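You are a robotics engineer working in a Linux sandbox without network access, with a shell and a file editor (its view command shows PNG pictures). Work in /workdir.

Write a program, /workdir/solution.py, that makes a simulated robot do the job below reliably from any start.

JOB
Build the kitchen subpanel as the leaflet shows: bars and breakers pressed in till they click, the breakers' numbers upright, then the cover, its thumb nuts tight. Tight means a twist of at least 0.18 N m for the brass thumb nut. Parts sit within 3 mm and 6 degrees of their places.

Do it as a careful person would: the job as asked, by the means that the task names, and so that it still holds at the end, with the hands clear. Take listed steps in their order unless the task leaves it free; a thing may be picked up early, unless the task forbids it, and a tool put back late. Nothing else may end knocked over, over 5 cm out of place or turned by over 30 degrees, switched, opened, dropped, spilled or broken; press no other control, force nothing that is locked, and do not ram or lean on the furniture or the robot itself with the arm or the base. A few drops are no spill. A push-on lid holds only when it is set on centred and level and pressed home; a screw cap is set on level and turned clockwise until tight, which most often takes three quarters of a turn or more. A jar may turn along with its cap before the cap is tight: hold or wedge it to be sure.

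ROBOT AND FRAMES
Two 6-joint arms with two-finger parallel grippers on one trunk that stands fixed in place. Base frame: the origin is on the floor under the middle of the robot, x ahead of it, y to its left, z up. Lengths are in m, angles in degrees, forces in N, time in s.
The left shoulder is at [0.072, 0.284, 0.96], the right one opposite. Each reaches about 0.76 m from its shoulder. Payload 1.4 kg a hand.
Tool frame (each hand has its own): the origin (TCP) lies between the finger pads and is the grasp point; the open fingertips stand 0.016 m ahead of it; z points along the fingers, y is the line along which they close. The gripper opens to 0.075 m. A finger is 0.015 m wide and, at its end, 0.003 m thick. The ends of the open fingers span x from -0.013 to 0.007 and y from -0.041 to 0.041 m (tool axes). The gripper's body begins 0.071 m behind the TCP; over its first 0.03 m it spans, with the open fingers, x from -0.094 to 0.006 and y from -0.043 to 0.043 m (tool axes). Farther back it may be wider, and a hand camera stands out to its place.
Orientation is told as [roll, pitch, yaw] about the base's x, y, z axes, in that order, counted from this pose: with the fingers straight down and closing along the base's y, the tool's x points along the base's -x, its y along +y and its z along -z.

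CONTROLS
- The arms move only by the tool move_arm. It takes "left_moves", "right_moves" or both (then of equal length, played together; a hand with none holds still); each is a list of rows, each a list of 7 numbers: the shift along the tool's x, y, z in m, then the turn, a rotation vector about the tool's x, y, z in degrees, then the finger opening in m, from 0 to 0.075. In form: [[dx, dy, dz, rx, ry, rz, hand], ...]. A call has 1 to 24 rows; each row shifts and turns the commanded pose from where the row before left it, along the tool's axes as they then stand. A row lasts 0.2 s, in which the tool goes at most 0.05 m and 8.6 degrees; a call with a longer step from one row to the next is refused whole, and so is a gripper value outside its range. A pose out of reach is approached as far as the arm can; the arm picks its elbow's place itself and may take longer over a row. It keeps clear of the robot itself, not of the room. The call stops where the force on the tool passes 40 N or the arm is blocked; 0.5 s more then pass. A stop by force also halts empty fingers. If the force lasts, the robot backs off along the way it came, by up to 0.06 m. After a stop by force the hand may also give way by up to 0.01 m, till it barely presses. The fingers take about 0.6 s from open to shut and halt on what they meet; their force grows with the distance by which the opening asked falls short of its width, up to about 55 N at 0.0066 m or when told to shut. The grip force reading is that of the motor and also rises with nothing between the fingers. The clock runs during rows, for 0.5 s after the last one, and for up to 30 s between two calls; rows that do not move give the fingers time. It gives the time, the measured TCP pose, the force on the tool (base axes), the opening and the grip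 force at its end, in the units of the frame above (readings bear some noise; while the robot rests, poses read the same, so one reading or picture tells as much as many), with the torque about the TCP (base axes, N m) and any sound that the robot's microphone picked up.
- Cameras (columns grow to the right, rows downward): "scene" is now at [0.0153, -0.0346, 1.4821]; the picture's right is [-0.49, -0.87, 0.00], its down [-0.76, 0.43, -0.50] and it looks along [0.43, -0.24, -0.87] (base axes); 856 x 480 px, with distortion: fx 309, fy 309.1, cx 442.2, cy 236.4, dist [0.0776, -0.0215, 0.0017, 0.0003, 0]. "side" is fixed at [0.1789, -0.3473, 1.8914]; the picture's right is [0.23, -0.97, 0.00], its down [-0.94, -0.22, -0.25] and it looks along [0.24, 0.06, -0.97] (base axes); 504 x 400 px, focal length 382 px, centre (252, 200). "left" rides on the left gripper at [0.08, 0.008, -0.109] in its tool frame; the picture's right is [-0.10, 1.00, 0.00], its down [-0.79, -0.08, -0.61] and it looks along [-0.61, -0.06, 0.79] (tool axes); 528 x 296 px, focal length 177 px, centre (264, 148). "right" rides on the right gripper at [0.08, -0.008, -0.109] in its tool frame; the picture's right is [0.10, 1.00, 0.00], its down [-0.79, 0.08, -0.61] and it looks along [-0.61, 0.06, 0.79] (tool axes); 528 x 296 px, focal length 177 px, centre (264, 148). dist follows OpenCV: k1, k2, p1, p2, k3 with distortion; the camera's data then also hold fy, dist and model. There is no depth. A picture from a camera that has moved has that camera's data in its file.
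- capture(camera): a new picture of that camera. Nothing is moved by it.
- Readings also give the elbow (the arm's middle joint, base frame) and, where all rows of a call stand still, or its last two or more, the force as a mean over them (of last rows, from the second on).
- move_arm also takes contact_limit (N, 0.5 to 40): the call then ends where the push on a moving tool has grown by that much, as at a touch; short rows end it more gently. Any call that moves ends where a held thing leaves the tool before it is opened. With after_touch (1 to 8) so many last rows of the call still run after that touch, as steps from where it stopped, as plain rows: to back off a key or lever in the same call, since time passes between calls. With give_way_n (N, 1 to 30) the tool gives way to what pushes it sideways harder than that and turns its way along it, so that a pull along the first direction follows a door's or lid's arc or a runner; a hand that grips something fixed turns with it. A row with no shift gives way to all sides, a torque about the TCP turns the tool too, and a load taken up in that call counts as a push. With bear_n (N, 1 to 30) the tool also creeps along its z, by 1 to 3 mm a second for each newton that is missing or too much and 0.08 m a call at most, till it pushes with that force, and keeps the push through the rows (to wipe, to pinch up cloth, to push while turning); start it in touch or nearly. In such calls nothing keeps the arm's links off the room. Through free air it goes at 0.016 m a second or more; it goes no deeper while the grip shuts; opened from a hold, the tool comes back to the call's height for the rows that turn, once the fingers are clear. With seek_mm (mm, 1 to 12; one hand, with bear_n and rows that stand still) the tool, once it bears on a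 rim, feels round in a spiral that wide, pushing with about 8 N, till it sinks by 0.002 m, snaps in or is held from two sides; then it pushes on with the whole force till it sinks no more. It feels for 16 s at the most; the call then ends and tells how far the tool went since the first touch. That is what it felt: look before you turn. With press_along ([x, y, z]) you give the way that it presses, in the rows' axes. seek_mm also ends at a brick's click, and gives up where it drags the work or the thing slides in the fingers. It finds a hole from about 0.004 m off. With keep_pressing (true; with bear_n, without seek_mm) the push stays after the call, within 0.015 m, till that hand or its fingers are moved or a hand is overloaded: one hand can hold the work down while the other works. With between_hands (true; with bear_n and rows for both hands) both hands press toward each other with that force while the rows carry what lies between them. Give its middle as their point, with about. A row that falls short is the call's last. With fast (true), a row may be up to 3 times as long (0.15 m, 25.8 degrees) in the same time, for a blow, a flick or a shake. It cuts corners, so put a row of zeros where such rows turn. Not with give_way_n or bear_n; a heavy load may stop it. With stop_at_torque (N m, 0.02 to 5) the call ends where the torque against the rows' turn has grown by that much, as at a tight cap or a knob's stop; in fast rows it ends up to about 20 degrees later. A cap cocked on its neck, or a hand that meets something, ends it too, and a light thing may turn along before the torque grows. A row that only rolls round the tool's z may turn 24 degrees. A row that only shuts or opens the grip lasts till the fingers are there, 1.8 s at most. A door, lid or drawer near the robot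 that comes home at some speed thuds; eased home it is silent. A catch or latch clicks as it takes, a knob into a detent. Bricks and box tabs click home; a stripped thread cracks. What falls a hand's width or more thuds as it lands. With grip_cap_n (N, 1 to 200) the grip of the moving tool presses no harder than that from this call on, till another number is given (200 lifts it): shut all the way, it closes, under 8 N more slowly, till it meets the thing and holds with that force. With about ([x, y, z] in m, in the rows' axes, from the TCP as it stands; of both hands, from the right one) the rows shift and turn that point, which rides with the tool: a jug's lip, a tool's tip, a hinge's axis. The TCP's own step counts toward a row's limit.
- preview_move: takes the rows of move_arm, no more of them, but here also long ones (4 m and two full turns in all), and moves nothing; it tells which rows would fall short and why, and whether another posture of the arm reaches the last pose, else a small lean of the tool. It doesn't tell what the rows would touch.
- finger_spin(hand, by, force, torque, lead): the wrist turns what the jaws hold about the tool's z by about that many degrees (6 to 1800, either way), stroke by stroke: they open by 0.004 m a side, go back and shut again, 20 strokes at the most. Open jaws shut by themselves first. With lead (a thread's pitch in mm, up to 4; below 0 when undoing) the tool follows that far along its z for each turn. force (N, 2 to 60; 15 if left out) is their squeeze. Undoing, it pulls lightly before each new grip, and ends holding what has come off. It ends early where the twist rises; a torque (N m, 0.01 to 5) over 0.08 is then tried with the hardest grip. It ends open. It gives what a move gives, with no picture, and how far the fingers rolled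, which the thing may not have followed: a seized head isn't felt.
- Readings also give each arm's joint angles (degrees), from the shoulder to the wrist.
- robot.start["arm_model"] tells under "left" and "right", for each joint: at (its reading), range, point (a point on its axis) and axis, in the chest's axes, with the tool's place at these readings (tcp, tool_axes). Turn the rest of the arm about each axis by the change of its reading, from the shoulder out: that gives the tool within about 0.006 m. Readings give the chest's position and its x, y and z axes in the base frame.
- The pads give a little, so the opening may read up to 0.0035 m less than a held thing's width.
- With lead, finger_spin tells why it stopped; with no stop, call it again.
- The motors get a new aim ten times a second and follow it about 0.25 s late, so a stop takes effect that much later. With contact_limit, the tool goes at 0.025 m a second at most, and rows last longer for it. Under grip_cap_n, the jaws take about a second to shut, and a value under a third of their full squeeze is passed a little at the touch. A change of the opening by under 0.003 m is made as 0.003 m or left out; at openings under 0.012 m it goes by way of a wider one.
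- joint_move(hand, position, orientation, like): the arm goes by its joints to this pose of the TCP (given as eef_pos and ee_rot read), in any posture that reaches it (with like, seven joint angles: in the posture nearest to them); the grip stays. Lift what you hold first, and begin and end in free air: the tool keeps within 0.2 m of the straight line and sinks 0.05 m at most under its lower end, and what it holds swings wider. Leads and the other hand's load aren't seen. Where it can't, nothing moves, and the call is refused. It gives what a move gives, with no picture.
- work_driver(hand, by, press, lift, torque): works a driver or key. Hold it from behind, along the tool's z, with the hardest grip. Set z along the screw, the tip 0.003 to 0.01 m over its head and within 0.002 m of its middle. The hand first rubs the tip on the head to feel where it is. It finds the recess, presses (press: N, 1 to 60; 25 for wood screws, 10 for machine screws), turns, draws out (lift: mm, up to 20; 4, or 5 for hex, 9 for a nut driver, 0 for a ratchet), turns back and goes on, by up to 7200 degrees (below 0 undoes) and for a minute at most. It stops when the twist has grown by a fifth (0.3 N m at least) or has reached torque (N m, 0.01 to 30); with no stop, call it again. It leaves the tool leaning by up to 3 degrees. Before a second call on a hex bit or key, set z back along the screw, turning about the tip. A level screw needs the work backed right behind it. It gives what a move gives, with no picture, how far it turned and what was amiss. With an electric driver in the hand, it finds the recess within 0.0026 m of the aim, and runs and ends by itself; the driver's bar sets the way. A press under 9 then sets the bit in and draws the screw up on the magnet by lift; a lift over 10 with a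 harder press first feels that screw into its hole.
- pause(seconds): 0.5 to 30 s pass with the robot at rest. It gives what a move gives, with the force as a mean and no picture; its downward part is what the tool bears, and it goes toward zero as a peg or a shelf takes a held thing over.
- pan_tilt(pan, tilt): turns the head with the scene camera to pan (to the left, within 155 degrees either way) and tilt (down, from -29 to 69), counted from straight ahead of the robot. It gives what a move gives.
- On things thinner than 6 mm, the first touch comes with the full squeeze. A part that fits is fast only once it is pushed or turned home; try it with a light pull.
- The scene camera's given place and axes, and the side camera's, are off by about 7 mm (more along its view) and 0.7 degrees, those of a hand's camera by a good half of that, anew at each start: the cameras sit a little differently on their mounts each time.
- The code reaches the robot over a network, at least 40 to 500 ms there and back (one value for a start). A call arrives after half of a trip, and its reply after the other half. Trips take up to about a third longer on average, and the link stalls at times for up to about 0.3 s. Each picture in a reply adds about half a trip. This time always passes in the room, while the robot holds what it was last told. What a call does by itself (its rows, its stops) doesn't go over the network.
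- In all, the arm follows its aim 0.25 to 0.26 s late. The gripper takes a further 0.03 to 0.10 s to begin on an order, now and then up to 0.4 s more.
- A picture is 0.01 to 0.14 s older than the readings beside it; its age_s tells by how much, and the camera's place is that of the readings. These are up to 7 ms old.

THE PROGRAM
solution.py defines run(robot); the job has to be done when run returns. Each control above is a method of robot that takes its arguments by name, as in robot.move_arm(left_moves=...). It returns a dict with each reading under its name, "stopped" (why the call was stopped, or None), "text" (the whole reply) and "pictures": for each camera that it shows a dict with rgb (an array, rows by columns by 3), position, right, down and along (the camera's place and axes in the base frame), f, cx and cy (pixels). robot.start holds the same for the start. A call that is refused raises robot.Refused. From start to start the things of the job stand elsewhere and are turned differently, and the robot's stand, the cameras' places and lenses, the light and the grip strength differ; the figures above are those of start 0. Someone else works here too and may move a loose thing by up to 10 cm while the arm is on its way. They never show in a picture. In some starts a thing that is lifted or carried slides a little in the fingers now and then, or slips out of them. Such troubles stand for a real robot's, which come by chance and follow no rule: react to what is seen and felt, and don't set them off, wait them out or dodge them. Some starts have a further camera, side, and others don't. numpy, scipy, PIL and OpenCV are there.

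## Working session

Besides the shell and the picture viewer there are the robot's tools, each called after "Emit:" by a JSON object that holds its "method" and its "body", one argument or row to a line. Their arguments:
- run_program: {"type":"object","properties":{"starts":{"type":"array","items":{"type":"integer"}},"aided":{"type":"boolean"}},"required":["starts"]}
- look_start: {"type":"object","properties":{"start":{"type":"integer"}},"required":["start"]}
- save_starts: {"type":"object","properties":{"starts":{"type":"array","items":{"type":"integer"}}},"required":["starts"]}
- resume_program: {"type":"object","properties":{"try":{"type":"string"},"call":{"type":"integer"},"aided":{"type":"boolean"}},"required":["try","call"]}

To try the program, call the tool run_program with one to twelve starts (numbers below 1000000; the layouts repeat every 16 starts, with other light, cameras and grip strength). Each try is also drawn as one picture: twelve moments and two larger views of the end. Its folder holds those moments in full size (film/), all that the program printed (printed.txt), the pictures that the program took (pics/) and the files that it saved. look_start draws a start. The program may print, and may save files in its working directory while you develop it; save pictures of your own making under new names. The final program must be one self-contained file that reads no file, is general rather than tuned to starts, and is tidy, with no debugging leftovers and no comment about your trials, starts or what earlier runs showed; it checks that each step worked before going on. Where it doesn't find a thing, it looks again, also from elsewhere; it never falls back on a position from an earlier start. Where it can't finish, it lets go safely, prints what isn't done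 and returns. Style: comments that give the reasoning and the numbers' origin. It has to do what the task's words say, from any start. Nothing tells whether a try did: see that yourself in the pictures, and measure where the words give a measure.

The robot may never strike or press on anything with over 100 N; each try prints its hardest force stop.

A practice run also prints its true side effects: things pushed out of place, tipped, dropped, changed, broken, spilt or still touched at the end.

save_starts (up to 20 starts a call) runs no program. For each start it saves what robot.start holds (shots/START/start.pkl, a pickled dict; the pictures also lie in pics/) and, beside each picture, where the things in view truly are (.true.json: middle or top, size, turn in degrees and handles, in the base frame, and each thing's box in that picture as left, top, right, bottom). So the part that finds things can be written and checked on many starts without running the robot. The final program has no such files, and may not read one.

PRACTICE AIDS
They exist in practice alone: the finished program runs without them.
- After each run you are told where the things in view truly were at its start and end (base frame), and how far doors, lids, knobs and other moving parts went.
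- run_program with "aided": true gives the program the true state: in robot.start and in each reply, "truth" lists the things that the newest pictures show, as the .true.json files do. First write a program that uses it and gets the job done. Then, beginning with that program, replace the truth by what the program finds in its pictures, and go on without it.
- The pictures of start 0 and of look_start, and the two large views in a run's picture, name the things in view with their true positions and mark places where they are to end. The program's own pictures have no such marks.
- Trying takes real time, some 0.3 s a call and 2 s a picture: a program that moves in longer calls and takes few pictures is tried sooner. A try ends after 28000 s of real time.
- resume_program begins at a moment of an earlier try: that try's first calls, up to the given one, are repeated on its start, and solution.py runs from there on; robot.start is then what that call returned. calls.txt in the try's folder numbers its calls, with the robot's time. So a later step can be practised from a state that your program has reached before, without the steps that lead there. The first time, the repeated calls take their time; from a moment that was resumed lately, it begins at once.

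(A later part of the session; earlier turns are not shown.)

```bash
cd /workdir && cat src/arm.py src/room.py src/grips.py
```

```text
from parts import *

# Joint 1 has this much slack between motor and link.
SLACK = rad([0.15, 0, 0, 0, 0, 0])
# The joints' stiffness (N m a radian), from pressing on the bench, and how far each may jump when it breaks loose.
STIFFNESS, JUMP = np.array([85, 80, 80, 11.5, 11.5, 11]), rad([0.08, 0.3, 0.3, 0.1, 0.1, 0.1])
SUBSETS = np.indices((2,) * 6).reshape(6, -1).T.astype(bool)


def friction(q):
    """How far friction holds each joint behind its command. That of joints 2 and 4 grows with the weight they bear."""
    fore, hand = q[1] + q[2], q[1] + q[2] + q[3]
    load = 0.98 * np.sin(q[1]) + 0.54 * np.cos(fore) + 0.13 * np.sin(fore) - 0.19 * np.sin(hand)
    return rad([0.16, 0.12 + 0.5 * abs(load), 0.38, 0.17 + 0.3 * abs(np.sin(hand)), 0.35, 0.3])


class Setback(Exception):
    """A step did not go as meant; what is held has to be put down, and the bench looked at anew."""


class Arm:
    """One arm: turns its readings into true poses, and true poses into rows of move_arm."""

    def __init__(self, robot, hand):
        self.robot, self.hand, self.mount = robot, hand, mount(hand)
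        # Unknown and learnt from pictures: six joint offsets and the shift of the arm's base.
        self.bias, self.doubt = np.zeros(9), np.diag(np.r_[rad([2.0] * 6), [0.015] * 3] ** 2)
        self.fix, self.play, self.clicks = np.eye(4), np.zeros(6), 0
        self.load = 0.0  # the opening at which the fingers hold something
        self.wound = np.zeros(6)  # what the command has been moved on by without the tool following
        self.read = self.aim = reading(robot.start, hand)
        self.take(robot.start)
        self.opening = min(self.width, 0.075)

    def take(self, reply):
        read = reading(reply, self.hand)
        self.play = np.clip(self.play + read - self.read, -SLACK, SLACK)
        self.read, self.reply, self.width = read, reply, reply[self.hand + "_gripper_width"]
        self.force = np.array(reply.get(self.hand + "_mean force", reply[self.hand + "_ft_force"]))

    def joints(self):
        return self.read - self.play + self.bias[:6]

    def place(self, joints):
        return self.fix @ pose(self.bias[6:]) @ forward(self.hand, joints)

    def tool(self):
        return self.place(self.joints())

    def solve(self, T):
        return inverse(self.hand, inv(self.fix @ pose(self.bias[6:])) @ T)

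    def picture(self):
        cam = Camera(self.robot, self.hand)
        cam.T = self.tool() @ self.mount
        hide_gripper(cam, self.mount, self.width)
        return cam

    def learn(self, eye, spread):
        """Kalman update of the bias from a camera pose that a picture of the box gave."""
        def expected(bias):
            return pose(bias[6:]) @ forward(self.hand, self.read - self.play + bias[:6]) @ self.mount

        def gap(A, B):
            return np.r_[(inv(A) @ B)[:3, 3], logm(A[:3, :3].T @ B[:3, :3])]

        T = expected(self.bias)
        J = np.array([gap(T, expected(self.bias + 1e-5 * e)) / 1e-5 for e in np.eye(9)]).T
        # What constant offsets don't explain: about 1 mm and 0.2 degrees.
        S = J @ self.doubt @ J.T + spread + np.diag(np.r_[[0.001] * 3, rad([0.2] * 3)] ** 2)
        K = self.doubt @ J.T @ np.linalg.inv(S)
        self.bias, self.doubt = self.bias + K @ gap(T, eye), self.doubt - K @ S @ K.T

    def believe(self, eye):
        """Takes a camera pose seen in a picture as the truth for the moves close by."""
        self.fix = eye @ inv(self.tool() @ self.mount) @ self.fix

    def rows(self, joints, shift, turn):
        """How many rows of this shift (m) and turn (degrees) each step between the joint angles takes."""
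        T = forward(self.hand, joints)
        D = inv(T[:-1]) @ T[1:]
        return np.maximum(np.linalg.norm(D[:, :3, 3], axis=1) / shift, np.linalg.norm(logm(D[:, :3, :3]), axis=1) / rad(turn))

    def follow(self, joints, speed=0.2, touch=False, bend=0.0):
        """Runs through true joint angles at this speed (m/s) at most; with touch, the way may end against something."""
        way = np.array([self.joints()] + list(joints))
        fine = np.concatenate([way[:1]] + [np.linspace(a, b, 25)[1:] for a, b in zip(way, way[1:])])
        rows = np.r_[0, np.cumsum(self.rows(fine, 0.2 * speed, 7.5) + 1e-9)]
        marks = np.linspace(0, rows[-1], int(rows[-1]) + 2)
        way = np.stack([np.interp(marks, rows, column) for column in fine.T], 1)
        # Each moving joint is led by its friction and slack; one that is to stay keeps its command, if that is in bounds.
        lead, aims, band = np.zeros(6), [self.aim], friction(self.read)
        for k in range(1, len(way)):
            step = way[min(k + 1, len(way) - 1)] - way[k - 1]
            lead = np.where(np.abs(step) > rad(0.06), np.sign(step), lead)
            stay = self.read + np.clip(self.aim - self.read, -band, band) + way[k] - way[0]
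            aims.append(bend + np.where(lead == 0, stay, way[k] - self.bias[:6] + lead * (friction(way[k]) + SLACK)))
        self.drive(aims, lead, touch)
        self.wound = np.zeros(6)

    def drive(self, aims, lead, touch=False):
        """Runs the aims, and then works out where the command stands: it drifts by about 0.3 mm per root of mm moved."""
        before = self.read
        self.command(aims)
        band, moved = friction(self.read), self.read - before
        # In free air each joint is inside its friction band, and one that has moved as it was led is near the edge.
        lag = np.clip(aims[-1] - self.read, -band, band)
        lag += 0.6 * (moved * lead > rad(0.12)) * (lead * band - lag)
        self.aim = aims[-1] if touch else self.read + lag
        self.wound = self.wound + aims[-1] - self.aim

    def command(self, aims, shift=0.048):
        """Sends joint aims as rows, split to stay within this shift and within what move_arm takes (0.05 m, 8.6 degrees)."""
        pieces = self.rows(np.array(aims), shift, 8.3).astype(int) + 1
        T = forward(self.hand, np.concatenate([aims[:1]] + [np.linspace(a, b, n + 1)[1:] for a, b, n in zip(aims, aims[1:], pieces)]))
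        self.send([[*D[:3, 3], *np.degrees(logm(D[:3, :3])), self.opening] for D in inv(T[:-1]) @ T[1:]])

    def send(self, moves, **options):
        for k in range(0, len(moves), 24):
            self.take(self.robot.move_arm(**{self.hand + "_moves": np.array(moves[k:k + 24], float).tolist()}, **options))
            self.clicks += "snap" in str(self.reply.get("heard"))
            if self.reply["stopped"]:
                self.aim = self.read
                raise Setback("the arm stopped: " + self.reply["stopped"])
            if self.width < self.load - 0.004:
                raise Setback("the fingers lost their hold")

    def line(self, *poses, speed=0.1, touch=False, bend=0.0):
        """Moves the tool along straight lines through true poses."""
        steps, start = [], self.tool()
        for T in poses:
            shift, turn = T[:3, 3] - start[:3, 3], logm(start[:3, :3].T @ T[:3, :3])
            n = int(max(np.linalg.norm(shift) / 0.01, np.linalg.norm(turn) / rad(4))) + 1
            steps += [pose(start[:3, 3] + shift * k / n, start[:3, :3] @ expm(turn * k / n)) for k in range(1, n + 1)]
            start = T
        self.follow(self.solve(np.array(steps))[0], speed, touch, bend)

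    def nudge(self, J, want):
        """One short move by want, to which the joints add J per radian. Returns what it was expected to bring.

        Turning a joint round takes its command through the friction band, and that way adds drift. So of all subsets
        of the joints the one with the least expected miss moves."""
        band, shifts, best = friction(self.read), jacobian(self.hand, self.read)[:3], (np.inf,)
        for subset in SUBSETS[1:]:
            A = J * subset
            step = np.linalg.solve(A.T @ A + 1e-4 * np.eye(6), A.T @ want)
            lead = np.sign(step) * subset
            extra = subset * (lead * (band + SLACK) - self.play - self.aim + self.read)
            cost = ((J @ step - want) ** 2).sum() + 2e-4 * min(np.linalg.norm(shifts @ (step + extra)), 0.02)
            cost += ((0.2 * J * extra) ** 2 + (A * JUMP) ** 2).sum()
            if cost < best[0]:
                best = cost, step, extra, lead
        self.drive(np.linspace(self.aim, self.aim + best[1] + best[2], 3), best[3])
        return J @ best[1]

    def settle(self, T, within, about, height=0.25, turn=0.04, tries=4):
        """Short moves till a point of the tool is where it would be at T. Returns the miss that is left.

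        Joint 2 has by far the most friction, so a miss along its arc counts only by the factor height, a turn by turn."""
        J, weights = jacobian(self.hand, self.joints(), about), np.diag([1, 1, height, turn, turn, turn])
        weights[:2, 2] = -J[:2, 1] / J[2, 1]
        if tries and np.linalg.norm(weights @ offset(self.tool(), T, about)) > 0.008:
            self.line(T)
        miss = weights @ offset(self.tool(), T, about)
        for _ in range(tries):
            if np.linalg.norm(miss) < within:
                break
            before, expected = miss, self.nudge(weights @ J, miss)
            miss = weights @ offset(self.tool(), T, about)
            if (before - miss) @ expected > 0.35 * expected @ expected:
                self.wound = np.zeros(6)
            elif (np.abs(self.wound) > 2 * friction(self.read) + rad(0.3)).any():
                # More than friction holds the arm back: it touches something.
                self.aim = self.aim + self.wound
                self.relax()
                break
        return np.linalg.norm(miss)

    def over(self, T, height, about):
        """The pose from which joint 2 alone lowers a point of the tool by this height to where it is at T."""
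        joints = self.solve(T)[0]
        joints[1] += height / jacobian(self.hand, joints, about)[2, 1]
        return self.place(joints)

    def bend(self, force, about):
        """How far the command has to lie beyond the joints for a point of the tool to bear with this force."""
        return np.asarray(force, float) @ jacobian(self.hand, self.joints(), about)[:3] / STIFFNESS

    def lower(self, T, about):
        """Sinks by joint 2 alone till a point of the tool is as low as at T, or bears on something. Returns the readings due.

        It isn't known how much of its friction band the command has yet to cross, so no step is longer than the way left."""
        lever, band, arm_moves = jacobian(self.hand, self.joints(), about)[2, 1], friction(self.read)[1], False
        for _ in range(5):
            left, aim = offset(self.tool(), T, about)[2] / lever, self.aim.copy()
            if left < rad(0.1):
                break
            aim[1] += left
            self.command([self.aim, aim, aim], 0.006)
            share = 1 - offset(self.tool(), T, about)[2] / lever / left
            stuck, arm_moves = arm_moves and share < 0.4, arm_moves or share * left > rad(0.15)
            if arm_moves:
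                aim[1] = self.read[1] + band if share > 0.6 else max(aim[1], self.read[1] + band)
            self.aim = aim
            if stuck or aim[1] > self.read[1] + 3 * band:
                break
        return self.read + np.eye(6)[1] * offset(self.tool(), T, about)[2] / lever

    def push(self, forces, about, joints, speed=0.05):
        """Sets the command off from these joint readings so that a point of the tool bears with each of the forces in turn."""
        aims = list(joints + self.bend(np.atleast_2d(forces), about) + friction(joints) * np.eye(6)[1])
        self.command([self.aim] + aims + aims[-1:] * 2, 0.2 * speed)
        self.aim = aims[-1]

    def relax(self):
        """Takes the command back to where the tool is, so that it doesn't spring when it comes free."""
        band = friction(self.read) / 2
        self.drive([self.aim, self.read + np.clip(self.aim - self.read, -band, band)], np.zeros(6), True)
        self.wound = np.zeros(6)

    def grip(self, opening, **options):
        self.opening, self.load = float(np.clip(opening, 0, 0.075)), 0.0
        self.send([[0] * 6 + [self.opening]], **options)
from arm import *

BENCH = 0.73
# What stands round the box on the bench, as keep-out volumes in the box's frame: the shelf with its leaflets and posts,
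# the bottle, the tap, the cartons.
FURNISHINGS = [block("bench", (200, 450), 950, (88, 450)), block("bench", (200, 250), (-265, -220), (0, 90)),
               block("bench", (200, 250), (355, 400), (0, 90)), block("bench", (-80, -40), (-520, -480), (0, 74)),
               block("bench", (-100, 20), (-700, -580), (0, 20)), block("bench", (-70, 160), (-670, -610), (0, 175)),
               block("bench", (-170, 85), (465, 530), (0, 28))]
BENCH_FRONT = -0.245
# The robot's own platform and mast, in the base frame.
TRUNK = [block("bench", (-200, 130), 400, (0, 950)), block("bench", (-100, 50), 50, (950, 1600))]
BOX_SOLID = frame("steel", 100, 150, (0, RIM), 3) + [block("steel", 80, 135, (0, 27.5))] + [
    b for x, y in STUDS for b in (block("steel", (x - 15, x + 15), (y - 15, y + 15), (RIM - 2, RIM)), disc("tin", x, y, 3, (RIM, 78)))]


def gripper_balls():
    """Balls that fill the shut gripper: x, y, z, radius (tool frame), and the share of the opening by which each moves."""
    balls = []
    for z in np.array([14.6, 11, 7, 1, -7, -16, -27, -40, -53]) / 1000:
        x1, thick = (np.interp(-z, -FINGER[:, 0], FINGER[:, k]) for k in (2, 3))
        # What a finger touches things with is its convex hull, whose back edge runs straight from tip to root.
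        x0, r = np.interp(-z, (-0.016, 0.052), (-0.006, -0.092)), thick / 2
        for side in (-1, 1):
            xs = np.linspace(x0 + 1.4 * r, x1 - r, int((x1 - x0 - thick) / max(0.009, 1.7 * r)) + 2)
            balls += [(x, side * r, z, r, side / 2) for x in xs]
            balls += [(x0 + 0.004, side * y, z, 0.0025, side / 2) for y in (0.0025, thick - 0.0025) if r > 0.004]
    # The body, its motor, the wrist and the camera on its stick, each with 3 mm to spare: they are placed less exactly.
    balls += [(x, y, -0.086, 0.019, 0) for x in (-0.079, -0.056, -0.032, -0.009) for y in (-0.028, 0, 0.028)]
    balls += [(x, y, z, 0.007, 0) for x in (-0.091, 0.003) for y in (-0.041, 0.041) for z in (-0.074, -0.098)]
    balls += [(-CRANK, 0, -0.125, 0.04, 0), (-CRANK, 0, -HAND, 0.043, 0), (0.08, 0, -0.112, 0.025, 0),
              (0.048, 0, -0.12, 0.018, 0), (0.015, 0, -0.12, 0.018, 0)]
    return np.array(balls)


GRIPPER = gripper_balls()


def hand_balls(opening):
    """The gripper's balls (x, y, z, radius) at this opening, or at each of several."""
    return GRIPPER[:, :4] + np.multiply.outer(opening, GRIPPER[:, 4:] * (0, 1, 0, 0))


def hand_gap(T, opening, solids):
    """The least gap between the gripper and the solids, for each of the tool poses."""
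    return clearance(apply(T, hand_balls(opening)[..., :3]), GRIPPER[:, 3], solids)


def up(T, height):
    return pose((0, 0, height)) @ T


def back(T, distance):
    return T @ pose((0, 0, -distance))


def skin(shape):
    """Points (as balls) over a held thing's bounding box."""
    ticks = [np.linspace(a, b, int((b - a) / 0.025) + 2) for a, b in zip(shape.low, shape.high)]
    P = np.stack(np.meshgrid(*ticks), -1).reshape(-1, 3)
    return np.c_[P, np.zeros(len(P))]


def clearance(P, radii, solids, most=0.03):
    """Per row of P (rows, balls, 3): the least gap between its balls and the solids, given as (blocks, pose)."""
    flat, r = P.reshape(-1, 3).astype(np.float32), np.tile(radii.astype(np.float32), len(P))
    gap = np.full(len(flat), most, np.float32)
    x, y, z = (np.ascontiguousarray(flat[:, k]) for k in range(3))
    sole, wide = z - r - most, radii.max() + most
    for blocks, T in solids:
        lo, hi = np.array([b[0] for b in blocks]), np.array([b[1] for b in blocks])
        mid, half = apply(T, (lo.min(0) + hi.max(0)) / 2), np.abs(T[:3, :3]) @ (hi.max(0) - lo.min(0)) / 2
        near = np.nonzero((sole < mid[2] + half[2]) & (np.abs(y - np.float32(mid[1])) < half[1] + wide))[0]
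        near = near[np.abs(x[near] - mid[0]) < half[0] + r[near] + most]
        if len(near):
            Q = apply(inv(T), flat[near]).T.astype(np.float32)
            least = gap[near] + r[near]
            for a, b in zip(lo.astype(np.float32), hi.astype(np.float32)):
                d = np.maximum(a[:, None] - Q, Q - b[:, None])
                least = np.minimum(least, np.sqrt((np.maximum(d, 0) ** 2).sum(0)) + np.minimum(d.max(0), 0))
            gap[near] = least - r[near]
    return gap.reshape(P.shape[:2]).min(1)


def link_balls(arm, joints):
    """Centres of balls of 0.04 m round the forearm and the wrist's first link."""
    frames = chain(arm.hand, joints)
    elbow, knuckle, wrist = (frames[k][..., :3, 3] + arm.bias[6:] for k in (2, 3, 4))
    return np.stack([elbow, (elbow + knuckle) / 2, (elbow + 3 * knuckle) / 4, knuckle, (knuckle + wrist) / 2], -2)


def strain(joints, spare, care=1.0):
    """A cost for postures near a joint's end or at full stretch; infinite where the arm can't work with that much care."""
    margin = np.minimum(joints - LOW, HIGH - joints).min(-1)
    cost = np.maximum(1 - margin / rad(15), 0) ** 2 + 2 * np.maximum(1 - spare / 0.045, 0) ** 2 + 8 * np.maximum(1 - spare / 0.016, 0) ** 2
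    return np.where((margin > care * rad(4)) & (spare > care * 0.005) & (np.abs(joints[..., 0]) < rad(80)), cost, np.inf)


def route(arm, goal, solids, balls):
    """Joint waypoints to the goal that keep the balls (tool frame) and the links clear, or None."""
    start, best = arm.joints(), (np.inf, None)

    def lifted(q, height):
        """The posture straight above; drawn in where that is beyond the reach, and tilted where the wrist ends."""
        T, inward = up(arm.place(q), height), -np.array([np.cos(q[0]), np.sin(q[0]), 0])
        for _ in range(3):
            T = pose(inward * max(min(0.02, height / 4) - arm.solve(T)[1], 0)) @ T
        return np.clip(arm.solve(T)[0], np.minimum(LOW + rad(4), q), np.maximum(HIGH - rad(4), q))

    def gaps(way):
        P = apply(arm.place(way), balls[:, :3])
        return P, np.minimum(clearance(P, balls[:, 3], solids), clearance(link_balls(arm, way), np.full(5, 0.04), solids))

    lifts = (0, 0.025, 0.05, 0.08, 0.12, 0.17, 0.25)
    for a, b in sorted(((a, b) for a in lifts for b in lifts), key=sum):
        if 5 * (a + b) >= best[0]:
            break
        marks = [start] + [lifted(q, by) for q, by in ((start, a), (goal, b)) if by] + [goal]
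        way = np.concatenate([np.linspace(p, q, int(np.abs(q - p).max() / 0.03) + 2) for p, q in zip(marks, marks[1:])])
        P, gap = gaps(way)
        # 25 mm of room are wanted, since the arm trails its command; the ends may be as tight as they are.
        gone = np.r_[0, np.cumsum(np.linalg.norm(np.diff(P, axis=0), axis=2).max(1))]
        short = (np.minimum(np.minimum(gap[0] + 0.2 * gone, gap[-1] + 0.2 * (gone[-1] - gone)), 0.025) - gap).max()
        if gap.min() > min(gap[0], gap[-1], 0.008) - 0.001 and 5 * (a + b) + 200 * short < best[0]:
            best = 5 * (a + b) + 200 * short, marks[1:]
    return best[1]
from room import *

# The place on a pad that grips: the middle of its last 10 mm.
PAD = np.array([-0.001, 0, 0.011])
FINGERS = GRIPPER[(GRIPPER[:, 4] != 0) & (GRIPPER[:, 2] > 0)]


def grips(axis, width, bites, risk=0.0, fitting=False, step=10):
    """Grasps that close along one of a part's axes with the pads at the bites (mm), from all round that axis.

    Each is (tool pose in the part's frame, width, risk, whether the part may be fitted with it).
    For fitting, a bite's height is that of the fingers' lowest point, since that is what must clear the neighbours."""
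    y, first = np.eye(3)[axis], -np.eye(3)[0 if axis == 2 else 2]
    turns = [np.c_[np.cross(s * y, z), s * y, z] for z in rot(axis, rad(np.arange(0, 360, step))) @ first for s in (1, -1)]
    tools = [pose(np.array(bite) / 1000 - R @ PAD, R) for bite in bites for R in turns]
    if fitting:
        tools = [up(T, -(((FINGERS[:, :3] - PAD) @ T[2, :3]) - FINGERS[:, 3]).min()) for T in tools if T[2, 2] < -0.45]
    return [(T, width / 1000, risk, fitting) for T in tools]


class Kind:
    """A kind of part: its shape, the ways it rests on the bench, and the ways to hold it."""

    def __init__(self, blocks, rests, grasps, alike=1, step=0.002):
        self.shape = shape = Shape(blocks, step)
        self.blocks = [b for b in blocks if b[1][2] - b[0][2] > 0.001]
        self.middle, self.size = (shape.low + shape.high) / 2, shape.high - shape.low
        self.rests = np.array([pose((0, 0, np.abs(R[2]) @ self.size / 2) - R @ self.middle, R) for R, _ in rests])
        self.fees = np.array([fee for _, fee in rests])
        self.turns = pose((0, 0, 0), rot(2, np.arange(alike) * 2 * np.pi / alike))
        tools, widths, risks, final = (np.array(v) for v in zip(*grasps))
        # With the jaws 2.5 mm off the part's faces, all else of the part has to be 2 mm from the gripper.
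        keep = hand_gap(tools, widths + 0.005, [(self.blocks, np.eye(4))]) > 0.002
        keep &= np.any([self.above_bench(T, tools, widths) for T in self.rests], 0)
        self.tools, self.widths, self.risks, self.final = tools[keep], widths[keep], risks[keep], final[keep]

    @staticmethod
    def above_bench(T, tools, widths):
        """Which grasps of a part resting at T point downward and keep the gripper off the bench."""
        tools = T @ tools
        return ((apply(tools, hand_balls(widths)[..., :3])[..., 2] - GRIPPER[:, 3]).min(1) > 0.0015) & (tools[:, 2, 2] < -0.2)


# Ways to rest, each with the planner's fee for putting a part down so (infinite: it is only found so).
UPRIGHT = [(np.eye(3), 0.0)]
ON_SIDE = [(rot(0, rad(a)), 0.0) for a in (90, -90)]


def breaker(paint, poles):
    width, sides = poles * PITCH - 0.8, (0,) if poles == 1 else (-13, 0, 13)
    # Fitted by the number's half of the nose, shallow enough that the neighbours stop the fingers only 10 mm short.
    grasps = grips(1, width, [(7, 0, 51)], 0, True) + grips(1, width, [(x, 0, 32) for x in (-25, 25)], 0.2, step=15)
    grasps += grips(0, 40, [(0, y, 54.5) for y in sides], 0.1)
    grasps += grips(2, 44.3, [(x, y, 22.15) for x in (-31, 31) for y in sides], 0.2)
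    return Kind(breaker_blocks(paint, poles), UPRIGHT + ON_SIDE + [(rot(1, rad(a)), 0.2) for a in (90, -90)], grasps)


def bar(paint, half):
    grasps = [g for y in (0, 0.45, -0.45) + (0.8, -0.8) * (half > 36) for g in grips(0, 14, [(0, y * half, 12)], abs(y), True)]
    grasps += grips(0, 14, [(0, s * half / 2, 11.5) for s in (-1, 1)], 0.1)
    grasps += grips(2, 23, [(x, s * 0.6 * half, 11.5) for x in (-2.5, 2.5) for s in (-1, 0, 1)], 0.1)
    if half < 36:
        grasps += grips(1, 2 * half, [(x, 0, 14) for x in (-2.5, 2.5)], 0.8)
    rests = UPRIGHT + [(rot(1, rad(a)), 0.0) for a in (90, -90)] + [(rot(0, rad(a)), 0.5) for a in (90, -90)]
    return Kind(bar_blocks(paint, half), rests, grasps, 2)


KINDS = {"ground bar": bar("brass", 50), "neutral bar": bar("tin", 35), "green breaker": breaker("green", 2),
         **{paint + " breaker": breaker(paint, 1) for paint in ("red", "blue", "white")},
         "cover": Kind(cover_blocks(), UPRIGHT, grips(0, 11, [(x, 0, 5) for x in (-40, 40)], 0, True, 5), step=0.004),
         "thumb nut": Kind(nut_blocks(), UPRIGHT, grips(1, 26, [(0, 0, 3.5)], 0, True, 5), 24, 0.0015)}
```

```bash
cd /workdir && cat src/colours.py src/cell.py
```

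```text
from grips import *

def tints(rgb):
    """Brightness and two tints, as logarithms; the offset keeps the grain of dark pixels down."""
    return np.log(np.asarray(rgb, np.float32) + 6) @ np.array([[1 / 3, 1, 0], [1 / 3, -1, 1], [1 / 3, 0, -1]], np.float32)


def bench_colour(pixels):
    """The bench's colour among pixels of it and of parts: in any light it is the warmest that covers much."""
    if len(pixels) < 300:
        return COLOURS[0, 0]
    warmth = tints(pixels) @ (0, 1, 1)
    return np.median(pixels[np.abs(warmth - np.percentile(warmth, 75, method="lower")) < 0.13], 0)


def weigh_colours(cam, bench):
    """Gives the camera its odds: per pixel, for each paint on top and on a side, from -1 (surely not) to 1 (just so)."""
    seen = tints(cv2.GaussianBlur(cam.image, (0, 0), 0.6)) - tints(bench) + tints(COLOURS[0, 0])

    def likeness(colour, brightness, grain, fading):
        # Shade and glare change the brightness and how strong a tint is, but hardly which it is.
        mean = tints(colour)
        tint = mean * (0, 1, 1)
        spread = np.diag([brightness] + [grain + 0.05 * np.linalg.norm(tint)] * 2) ** 2 + fading ** 2 * np.outer(tint, tint)
        z = (seen - mean) @ np.linalg.cholesky(np.linalg.inv(spread)).astype(np.float32)
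        q = 1 / (1 + np.einsum("...k,...k", z, z) / 5)
        return (q * q) * (q * q) / np.float32(np.linalg.det(spread) ** 0.5)

    likes = np.stack([likeness(*args) for top, side in COLOURS for args in ((top, 0.25, 0.025, 0.2), (side, 0.35, 0.05, 0.25))], -1)
    likes[..., 0] = likeness(COLOURS[0, 0], 0.3, 0.015, 0.08)
    # Brass that mirrors a lamp is too bright for the camera, and pales.
    likes[..., 2 * PAINTS.index("brass")] += likeness((260, 255, 175), 0.2, 0.05, 0.4)
    # A nut's polished top is as often dark as its side is bright.
    likes[..., -2:] = 0.75 * likes[..., 2 * PAINTS.index("brass"):][..., :2].sum(2, keepdims=True)
    usual = 0.4 * likes[..., :1] + 0.6 * likes.mean(2, keepdims=True)
    cam.odds = (likes - usual) / (likes + usual)


def cover_up(mask, cam, solids):
    """Marks the pixels that the solids, given as (blocks, pose), cover."""
    corners = np.indices((2, 2, 2)).reshape(3, -1).T
    for blocks, T in solids:
        for lo, hi, *_ in blocks:
            # Long blocks go in pieces, since the lens bends their outline and a part of them may lie behind the camera.
            cuts = ((hi - lo) / 0.16).astype(int) + 1
            cells = np.indices(cuts).reshape(3, -1).T[:, None] + corners
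            Q = apply(inv(cam.T) @ T, lo + cells * (hi - lo) / cuts)
            for uv in cam.pixels(Q[Q[..., 2].max(1) > 0.02]).clip(-8000, 8000):
                cv2.fillConvexPoly(mask, cv2.convexHull((uv * 4).astype(np.int32)), 1, shift=2)
    return mask


def foremost(poses, scores, count, apart):
    """The poses with the highest scores, leaving out those nearer than apart (m) and 30 degrees to a better one."""
    best, scores = [], scores.copy()
    while len(best) < count and np.isfinite(scores.max()):
        best.append(poses[scores.argmax()])
        scores[(np.abs(poses - best[-1])[:, :3] < (0.5, 0.5, 0.5, apart)).all((1, 2))] = -np.inf
    return np.array(best)


class Look:
    """What a shape looks like from each of 218 directions: points spread evenly over its outline, with their paints.

    The first MARKS of them lie on its telltale paint."""
    MARKS, POINTS = 32, 112

    def __init__(self, shape, paint):
        self.shape, self.paint = shape, PAINTS.index(paint)
        self.middle, self.radius = (shape.low + shape.high) / 2, np.linalg.norm(shape.high - shape.low) / 2
        self.points, self.paints = np.zeros((343, self.POINTS, 3), np.float32), np.zeros((343, self.POINTS), int)
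        self.areas, self.normals = np.zeros((343, self.POINTS), np.float32), np.zeros_like(self.points)
        n = np.arange(2500)
        spiral = self.radius * np.sqrt(n / len(n))[:, None] * np.c_[np.cos(2.39996 * n), np.sin(2.39996 * n)]
        for k, cell in enumerate(np.indices((7, 7, 7)).reshape(3, -1).T - 3):
            if np.abs(cell).max() == 3:
                eye = self.middle + cell / np.linalg.norm(cell)
                rays = self.middle + spiral @ scipy.linalg.null_space(cell[None]).T - eye
                dist, paints, normals = shape.cast(eye, rays)
                for marks, span in ((True, slice(self.MARKS)), (False, slice(self.MARKS, None))):
                    hits = np.nonzero(np.isfinite(dist) & ((paints == self.paint) == marks))[0]
                    if len(hits):
                        some = hits[np.linspace(0, len(hits) - 1, len(self.paints[k, span])).astype(int)]
                        self.points[k, span], self.paints[k, span] = eye + rays[some] * dist[some, None], paints[some]
                        self.normals[k, span] = normals[some]
                        self.areas[k, span] = np.pi * self.radius ** 2 * len(hits) / len(n) / len(some)

    def direction(self, eyes):
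        v = eyes - self.middle
        return ((3 * v / np.abs(v).max(-1, keepdims=True)).round().astype(int) + 3) @ (49, 7, 1)

    def score(self, cams, poses):
        """Per pose: how much of the pictures bears it out, less what speaks against it, and how much of it is in view."""
        scores, shown = np.zeros(len(poses)), np.zeros(len(poses))
        for cam in cams:
            T = (inv(cam.T) @ poses).astype(np.float32)
            mid = apply(T, self.middle[None])[:, 0]
            near = np.nonzero((mid[:, 2] > 0.03) & (np.abs(cam.pixels(mid) - cam.c) < cam.c + 20).all(1))[0]
            k = self.direction(inv(T[near])[:, :3, 3])
            u, v = np.moveaxis((cam.pixels(apply(T[near], self.points[k])) + 0.5).astype(np.int32), -1, 0)
            inside = (u >= 0) & (u < cam.w) & (v >= 0) & (v < cam.h)
            u, v = u * inside, v * inside
            # Near pictures count for more than far ones, and the telltale paint for three times its area.
            weights = self.areas[k] * inside * cam.free[v, u] * (cam.f[0] / np.linalg.norm(mid[near], axis=1))[:, None]
            weights[:, :self.MARKS] *= 3
            side = (self.normals[k] @ poses[near, 2, :3, None].astype(np.float32))[..., 0] < 0.5
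            scores[near] += (weights * cam.odds[v, u, 2 * self.paints[k] + side]).sum(1)
            shown[near] += weights.sum(1)
        return scores, shown

    def seeds(self, cams, rests, count, rng):
        """Resting poses that put a point of the telltale paint on a pixel that looks like it."""
        masks = [cv2.morphologyEx((cam.odds[..., 2 * self.paint] * cam.free > 0.4).astype(np.uint8), cv2.MORPH_OPEN, np.ones((2, 2)))
                 for cam in cams]
        shares, found = np.sqrt([mask.sum() for mask in masks]), [np.zeros((0, 4, 4))]
        for cam, mask, share in zip(cams, masks, shares):
            if share:
                n = int(count * share / shares.sum()) + 1
                uv = rng.choice(np.argwhere(mask)[:, ::-1], n)
                T = pose((0, 0, BENCH), rot(2, rng.uniform(-np.pi, np.pi, n))) @ rng.choice(rests, n)
                k = self.direction(self.middle - (cam.rays(uv)[:, None] @ T[:, :3, :3])[:, 0])
                P = apply(T, self.points[k, rng.integers(self.MARKS, size=n)][:, None])[:, 0]
                found.append(pose(cam.on_plane(uv, P[:, 2]) - P) @ T)
        return np.concatenate(found)

    def climb(self, cams, poses, rng, keep=6, normal=(0, 0, 1)):
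        """Takes the best few poses that are well apart to the nearest summits, within the plane of this normal (zero: freely).

        Returns poses, scores and agreements."""
        along = np.outer(normal, normal)
        freedom = scipy.linalg.block_diag(np.eye(3) - along, 1.5 / self.radius * (along if along.any() else np.eye(3)))
        best = foremost(poses, self.score(cams, poses)[0], keep, self.radius / 2)
        for step in self.radius * np.array([0.16, 0.12, 0.08, 0.05, 0.03, 0.015]):
            moves = rng.normal(size=(len(best), 40, 6)) * step * (np.arange(40) > 0)[:, None] @ freedom
            mid, turns = apply(best, self.middle[None]), Rotation.from_rotvec(moves[..., 3:].reshape(-1, 3)).as_matrix()
            tried = pose(mid + moves[..., :3], turns.reshape(-1, 40, 3, 3)) @ pose(-mid) @ best[:, None]
            scores = self.score(cams, tried.reshape(-1, 4, 4))[0].reshape(len(best), -1)
            best = tried[np.arange(len(best)), scores.argmax(1)]
        scores, shown = self.score(cams, best)
        order = np.argsort(-scores)
        return best[order], scores[order], (scores / (shown + 1e-9))[order]


TELLTALE = {"cover": "yellow", "green breaker": "green", "red breaker": "red", "blue breaker": "blue", "white breaker": "white",
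            "ground bar": "brass", "neutral bar": "tin", "thumb nut": "nut"}


@functools.cache
def look_of(name):
    return Look(KINDS[name].shape, TELLTALE[name])
from colours import *
from devlog import *  #dev


class Thing:
    """A part: its pose T (None: not known), whether a close look bore that out, and whether it is fitted."""

    def __init__(self, name, T=None):
        self.name, self.T, self.sure, self.home = name, T, False, False
        self.mishaps = 0.0  # per grasp: how much went wrong with it or one like it

    kind = property(lambda self: KINDS[self.name])
    shape = property(lambda self: self.kind.shape)
    middle = property(lambda self: apply(self.T, self.kind.middle))


def planar(T, shift, turn, tip=0.0):
    """Prior spread (columns of a twist in T's axes) of a thing that rests on a level face."""
    R = T[:3, :3].T
    return np.block([[R * (shift, shift, tip * 0.03), np.zeros((3, 3))], [np.zeros((3, 3)), R * (tip, tip, turn)]])


def diagonal(*roots):
    return scipy.linalg.block_diag(*roots)


def loose(shift, turn):
    return np.diag([shift] * 3 + [rad(turn)] * 3)


class Cell:
    """The robot, what is known of the bench, and the moves and looks that all steps are made of."""

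    def __init__(self, robot):
        self.robot, self.box, self.things, self.bench_colours = robot, None, [], {}
        self.arms = [Arm(robot, "left"), Arm(robot, "right")]
        # The thing in a hand, and the tool's pose in that thing's frame: as last seen, and as it was gripped.
        self.held = self.grasp = self.anchor = None
        self.phantoms = []  # where a closer look showed that a thing is not

    foot = property(lambda self: inv(self.grasp)[:3, 3])
    clicks = property(lambda self: sum(arm.clicks for arm in self.arms))

    def solids(self, *without):
        top = [block("bench", (1000 * BENCH_FRONT, 250), 950, (-50, 0))]
        return [(top, self.box), (BOX_SOLID, self.box), (TRUNK, np.eye(4))] + [([b], self.box) for b in FURNISHINGS] + [
            (t.kind.blocks, t.T) for t in self.things if t.T is not None and t is not self.held and t not in without]

    def balls(self, arm):
        balls = hand_balls(arm.width)
        if self.held and arm.load:
            load = skin(self.held.shape)
            balls = np.r_[balls, np.c_[apply(inv(self.grasp), load[:, :3]), load[:, 3]]]
        return balls

    def park(self, arm):
        goal = rad([65 if arm.hand == "left" else -65, -10, 10, -8, 0, 0])
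        if np.abs(arm.joints() - goal).max() > rad(10):
            if self.box is None:
                arm.follow([np.r_[arm.joints()[0], goal[1:]], goal])
            else:
                self.travel(arm, goal)

    def travel(self, arm, goal):
        """Goes to these joint angles, with the other arm out of the way."""
        if abs(goal[0] - rad(65 if arm.hand == "left" else -65)) > 1e-9:
            self.park(self.arms[1 - self.arms.index(arm)])
        arm.fix = np.eye(4)
        way = route(arm, goal, self.solids(), self.balls(arm))
        if way is None:
            raise Setback("no clear way for the arm")
        arm.follow(way)

    def viewpoint(self, arm, target, eye, roll=None, room=0.029):
        """Joint angles that bring the camera near the eye point, with the target above the fingers in its picture."""
        rng = np.random.default_rng(0)
        eyes = eye + rng.normal(size=(6000, 3)) * rng.uniform(0, 0.12, (6000, 1))
        sight = target - eyes
        sight /= np.linalg.norm(sight, axis=1, keepdims=True)
        right = np.cross(rng.normal(size=sight.shape), sight)
        right /= np.linalg.norm(right, axis=1, keepdims=True)
        T = pose(eyes, np.stack([right, np.cross(sight, right), sight], -1) @ rot(0, rad(-21))) @ inv(arm.mount)
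        joints, spare = arm.solve(T)
        cost = np.linalg.norm(eyes - eye, axis=1) + 0.03 * strain(joints, spare) + 0.01 * np.abs(joints[:, 4])
        cost += 0.01 * np.abs(joints[:, 5]) if roll is None else 0.05 * np.abs(joints[:, 5] - roll)
        order = np.argsort(cost)[:min(300, np.isfinite(cost).sum())]
        balls = self.balls(arm)
        clear = order[clearance(apply(T[order], balls[:, :3]), balls[:, 3], self.solids() + self.unseen()) > room]
        return joints[clear[0]] if len(clear) else None

    def unseen(self):
        """Till all things are found, the whole bench counts as covered to the height of the tallest."""
        known = self.things and all(t.T is not None for t in self.things)
        return [] if known else [([block("bench", 250, 950, (0, 105))], self.box)]

    def scene(self, cam=None, arm=None):
        """All placed things as (shape, pose), the box first, and the Things that go with them."""
        if self.held and arm:
            self.held.T = cam.T @ inv(arm.mount) @ inv(self.grasp)
        placed = [t for t in self.things if t.T is not None and (arm or t is not self.held)]
        return [(BOX, self.box)] + [(t.shape, t.T) for t in placed], [None] + placed

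    def locate(self, arm, cam, shift=0.003, turn=0.5):
        """Corrects the camera's pose by the box and what is fixed in it, if enough of that shows."""
        shapes, things = self.scene(cam, arm)
        guess = cam.T
        fit = Fit(cam, shapes, [k for k, t in enumerate(things) if t is None or t.home], [], loose(shift, turn), BENCH)
        self.last_locate = (fit.count, fit.share[0], fit.x * 1e3)  #dev
        if fit.count < 150 or fit.share[0] < 0.4:
            cam.T = guess
            return None
        arm.learn(cam.T, fit.spread)
        arm.believe(cam.T)
        return fit

    def calibrate(self, arm):
        """Four views of the box from different postures give the camera's mount and the joints' offsets."""
        side, views = 1 if arm.hand == "left" else -1, []
        for dx, dy, height, roll in ((-0.15, 0.1, 0.32, 0), (-0.05, 0.15, 0.27, 70), (-0.2, 0, 0.24, -60), (0, 0.05, 0.29, 0)):
            joints = self.viewpoint(arm, apply(self.box, (0, 0, 0.03)), apply(self.box, (dx, side * dy, height)), side * rad(roll))
            if joints is not None:
                self.travel(arm, joints)
                views.append((arm.picture(), arm.read, arm.play))
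        arm.mount = true_mount(arm.hand, [v[0] for v in views], arm.width)
        for k, (cam, arm.read, arm.play) in enumerate(views):
            arm.fix = np.eye(4)
            cam.T = arm.tool() @ arm.mount
            hide_gripper(cam, arm.mount, arm.width)
            self.locate(arm, cam, *((0.015, 2.5) if k == 0 else (0.007, 1.2)))
        return [v[0] for v in views]

    def refit(self, arm, cam, thing, shift=0.004, turn=4, tip=0.0):
        """Refines the pose of a resting thing in a picture. Returns the share of its edges that were found."""
        shapes, things = self.scene(cam, arm)
        k = things.index(thing)
        fit = Fit(cam, shapes, [k], [k], diagonal(np.zeros((6, 0)), planar(thing.T, shift, rad(turn), rad(tip))), BENCH)
        thing.T = fit.things[k][1]
        return fit
```

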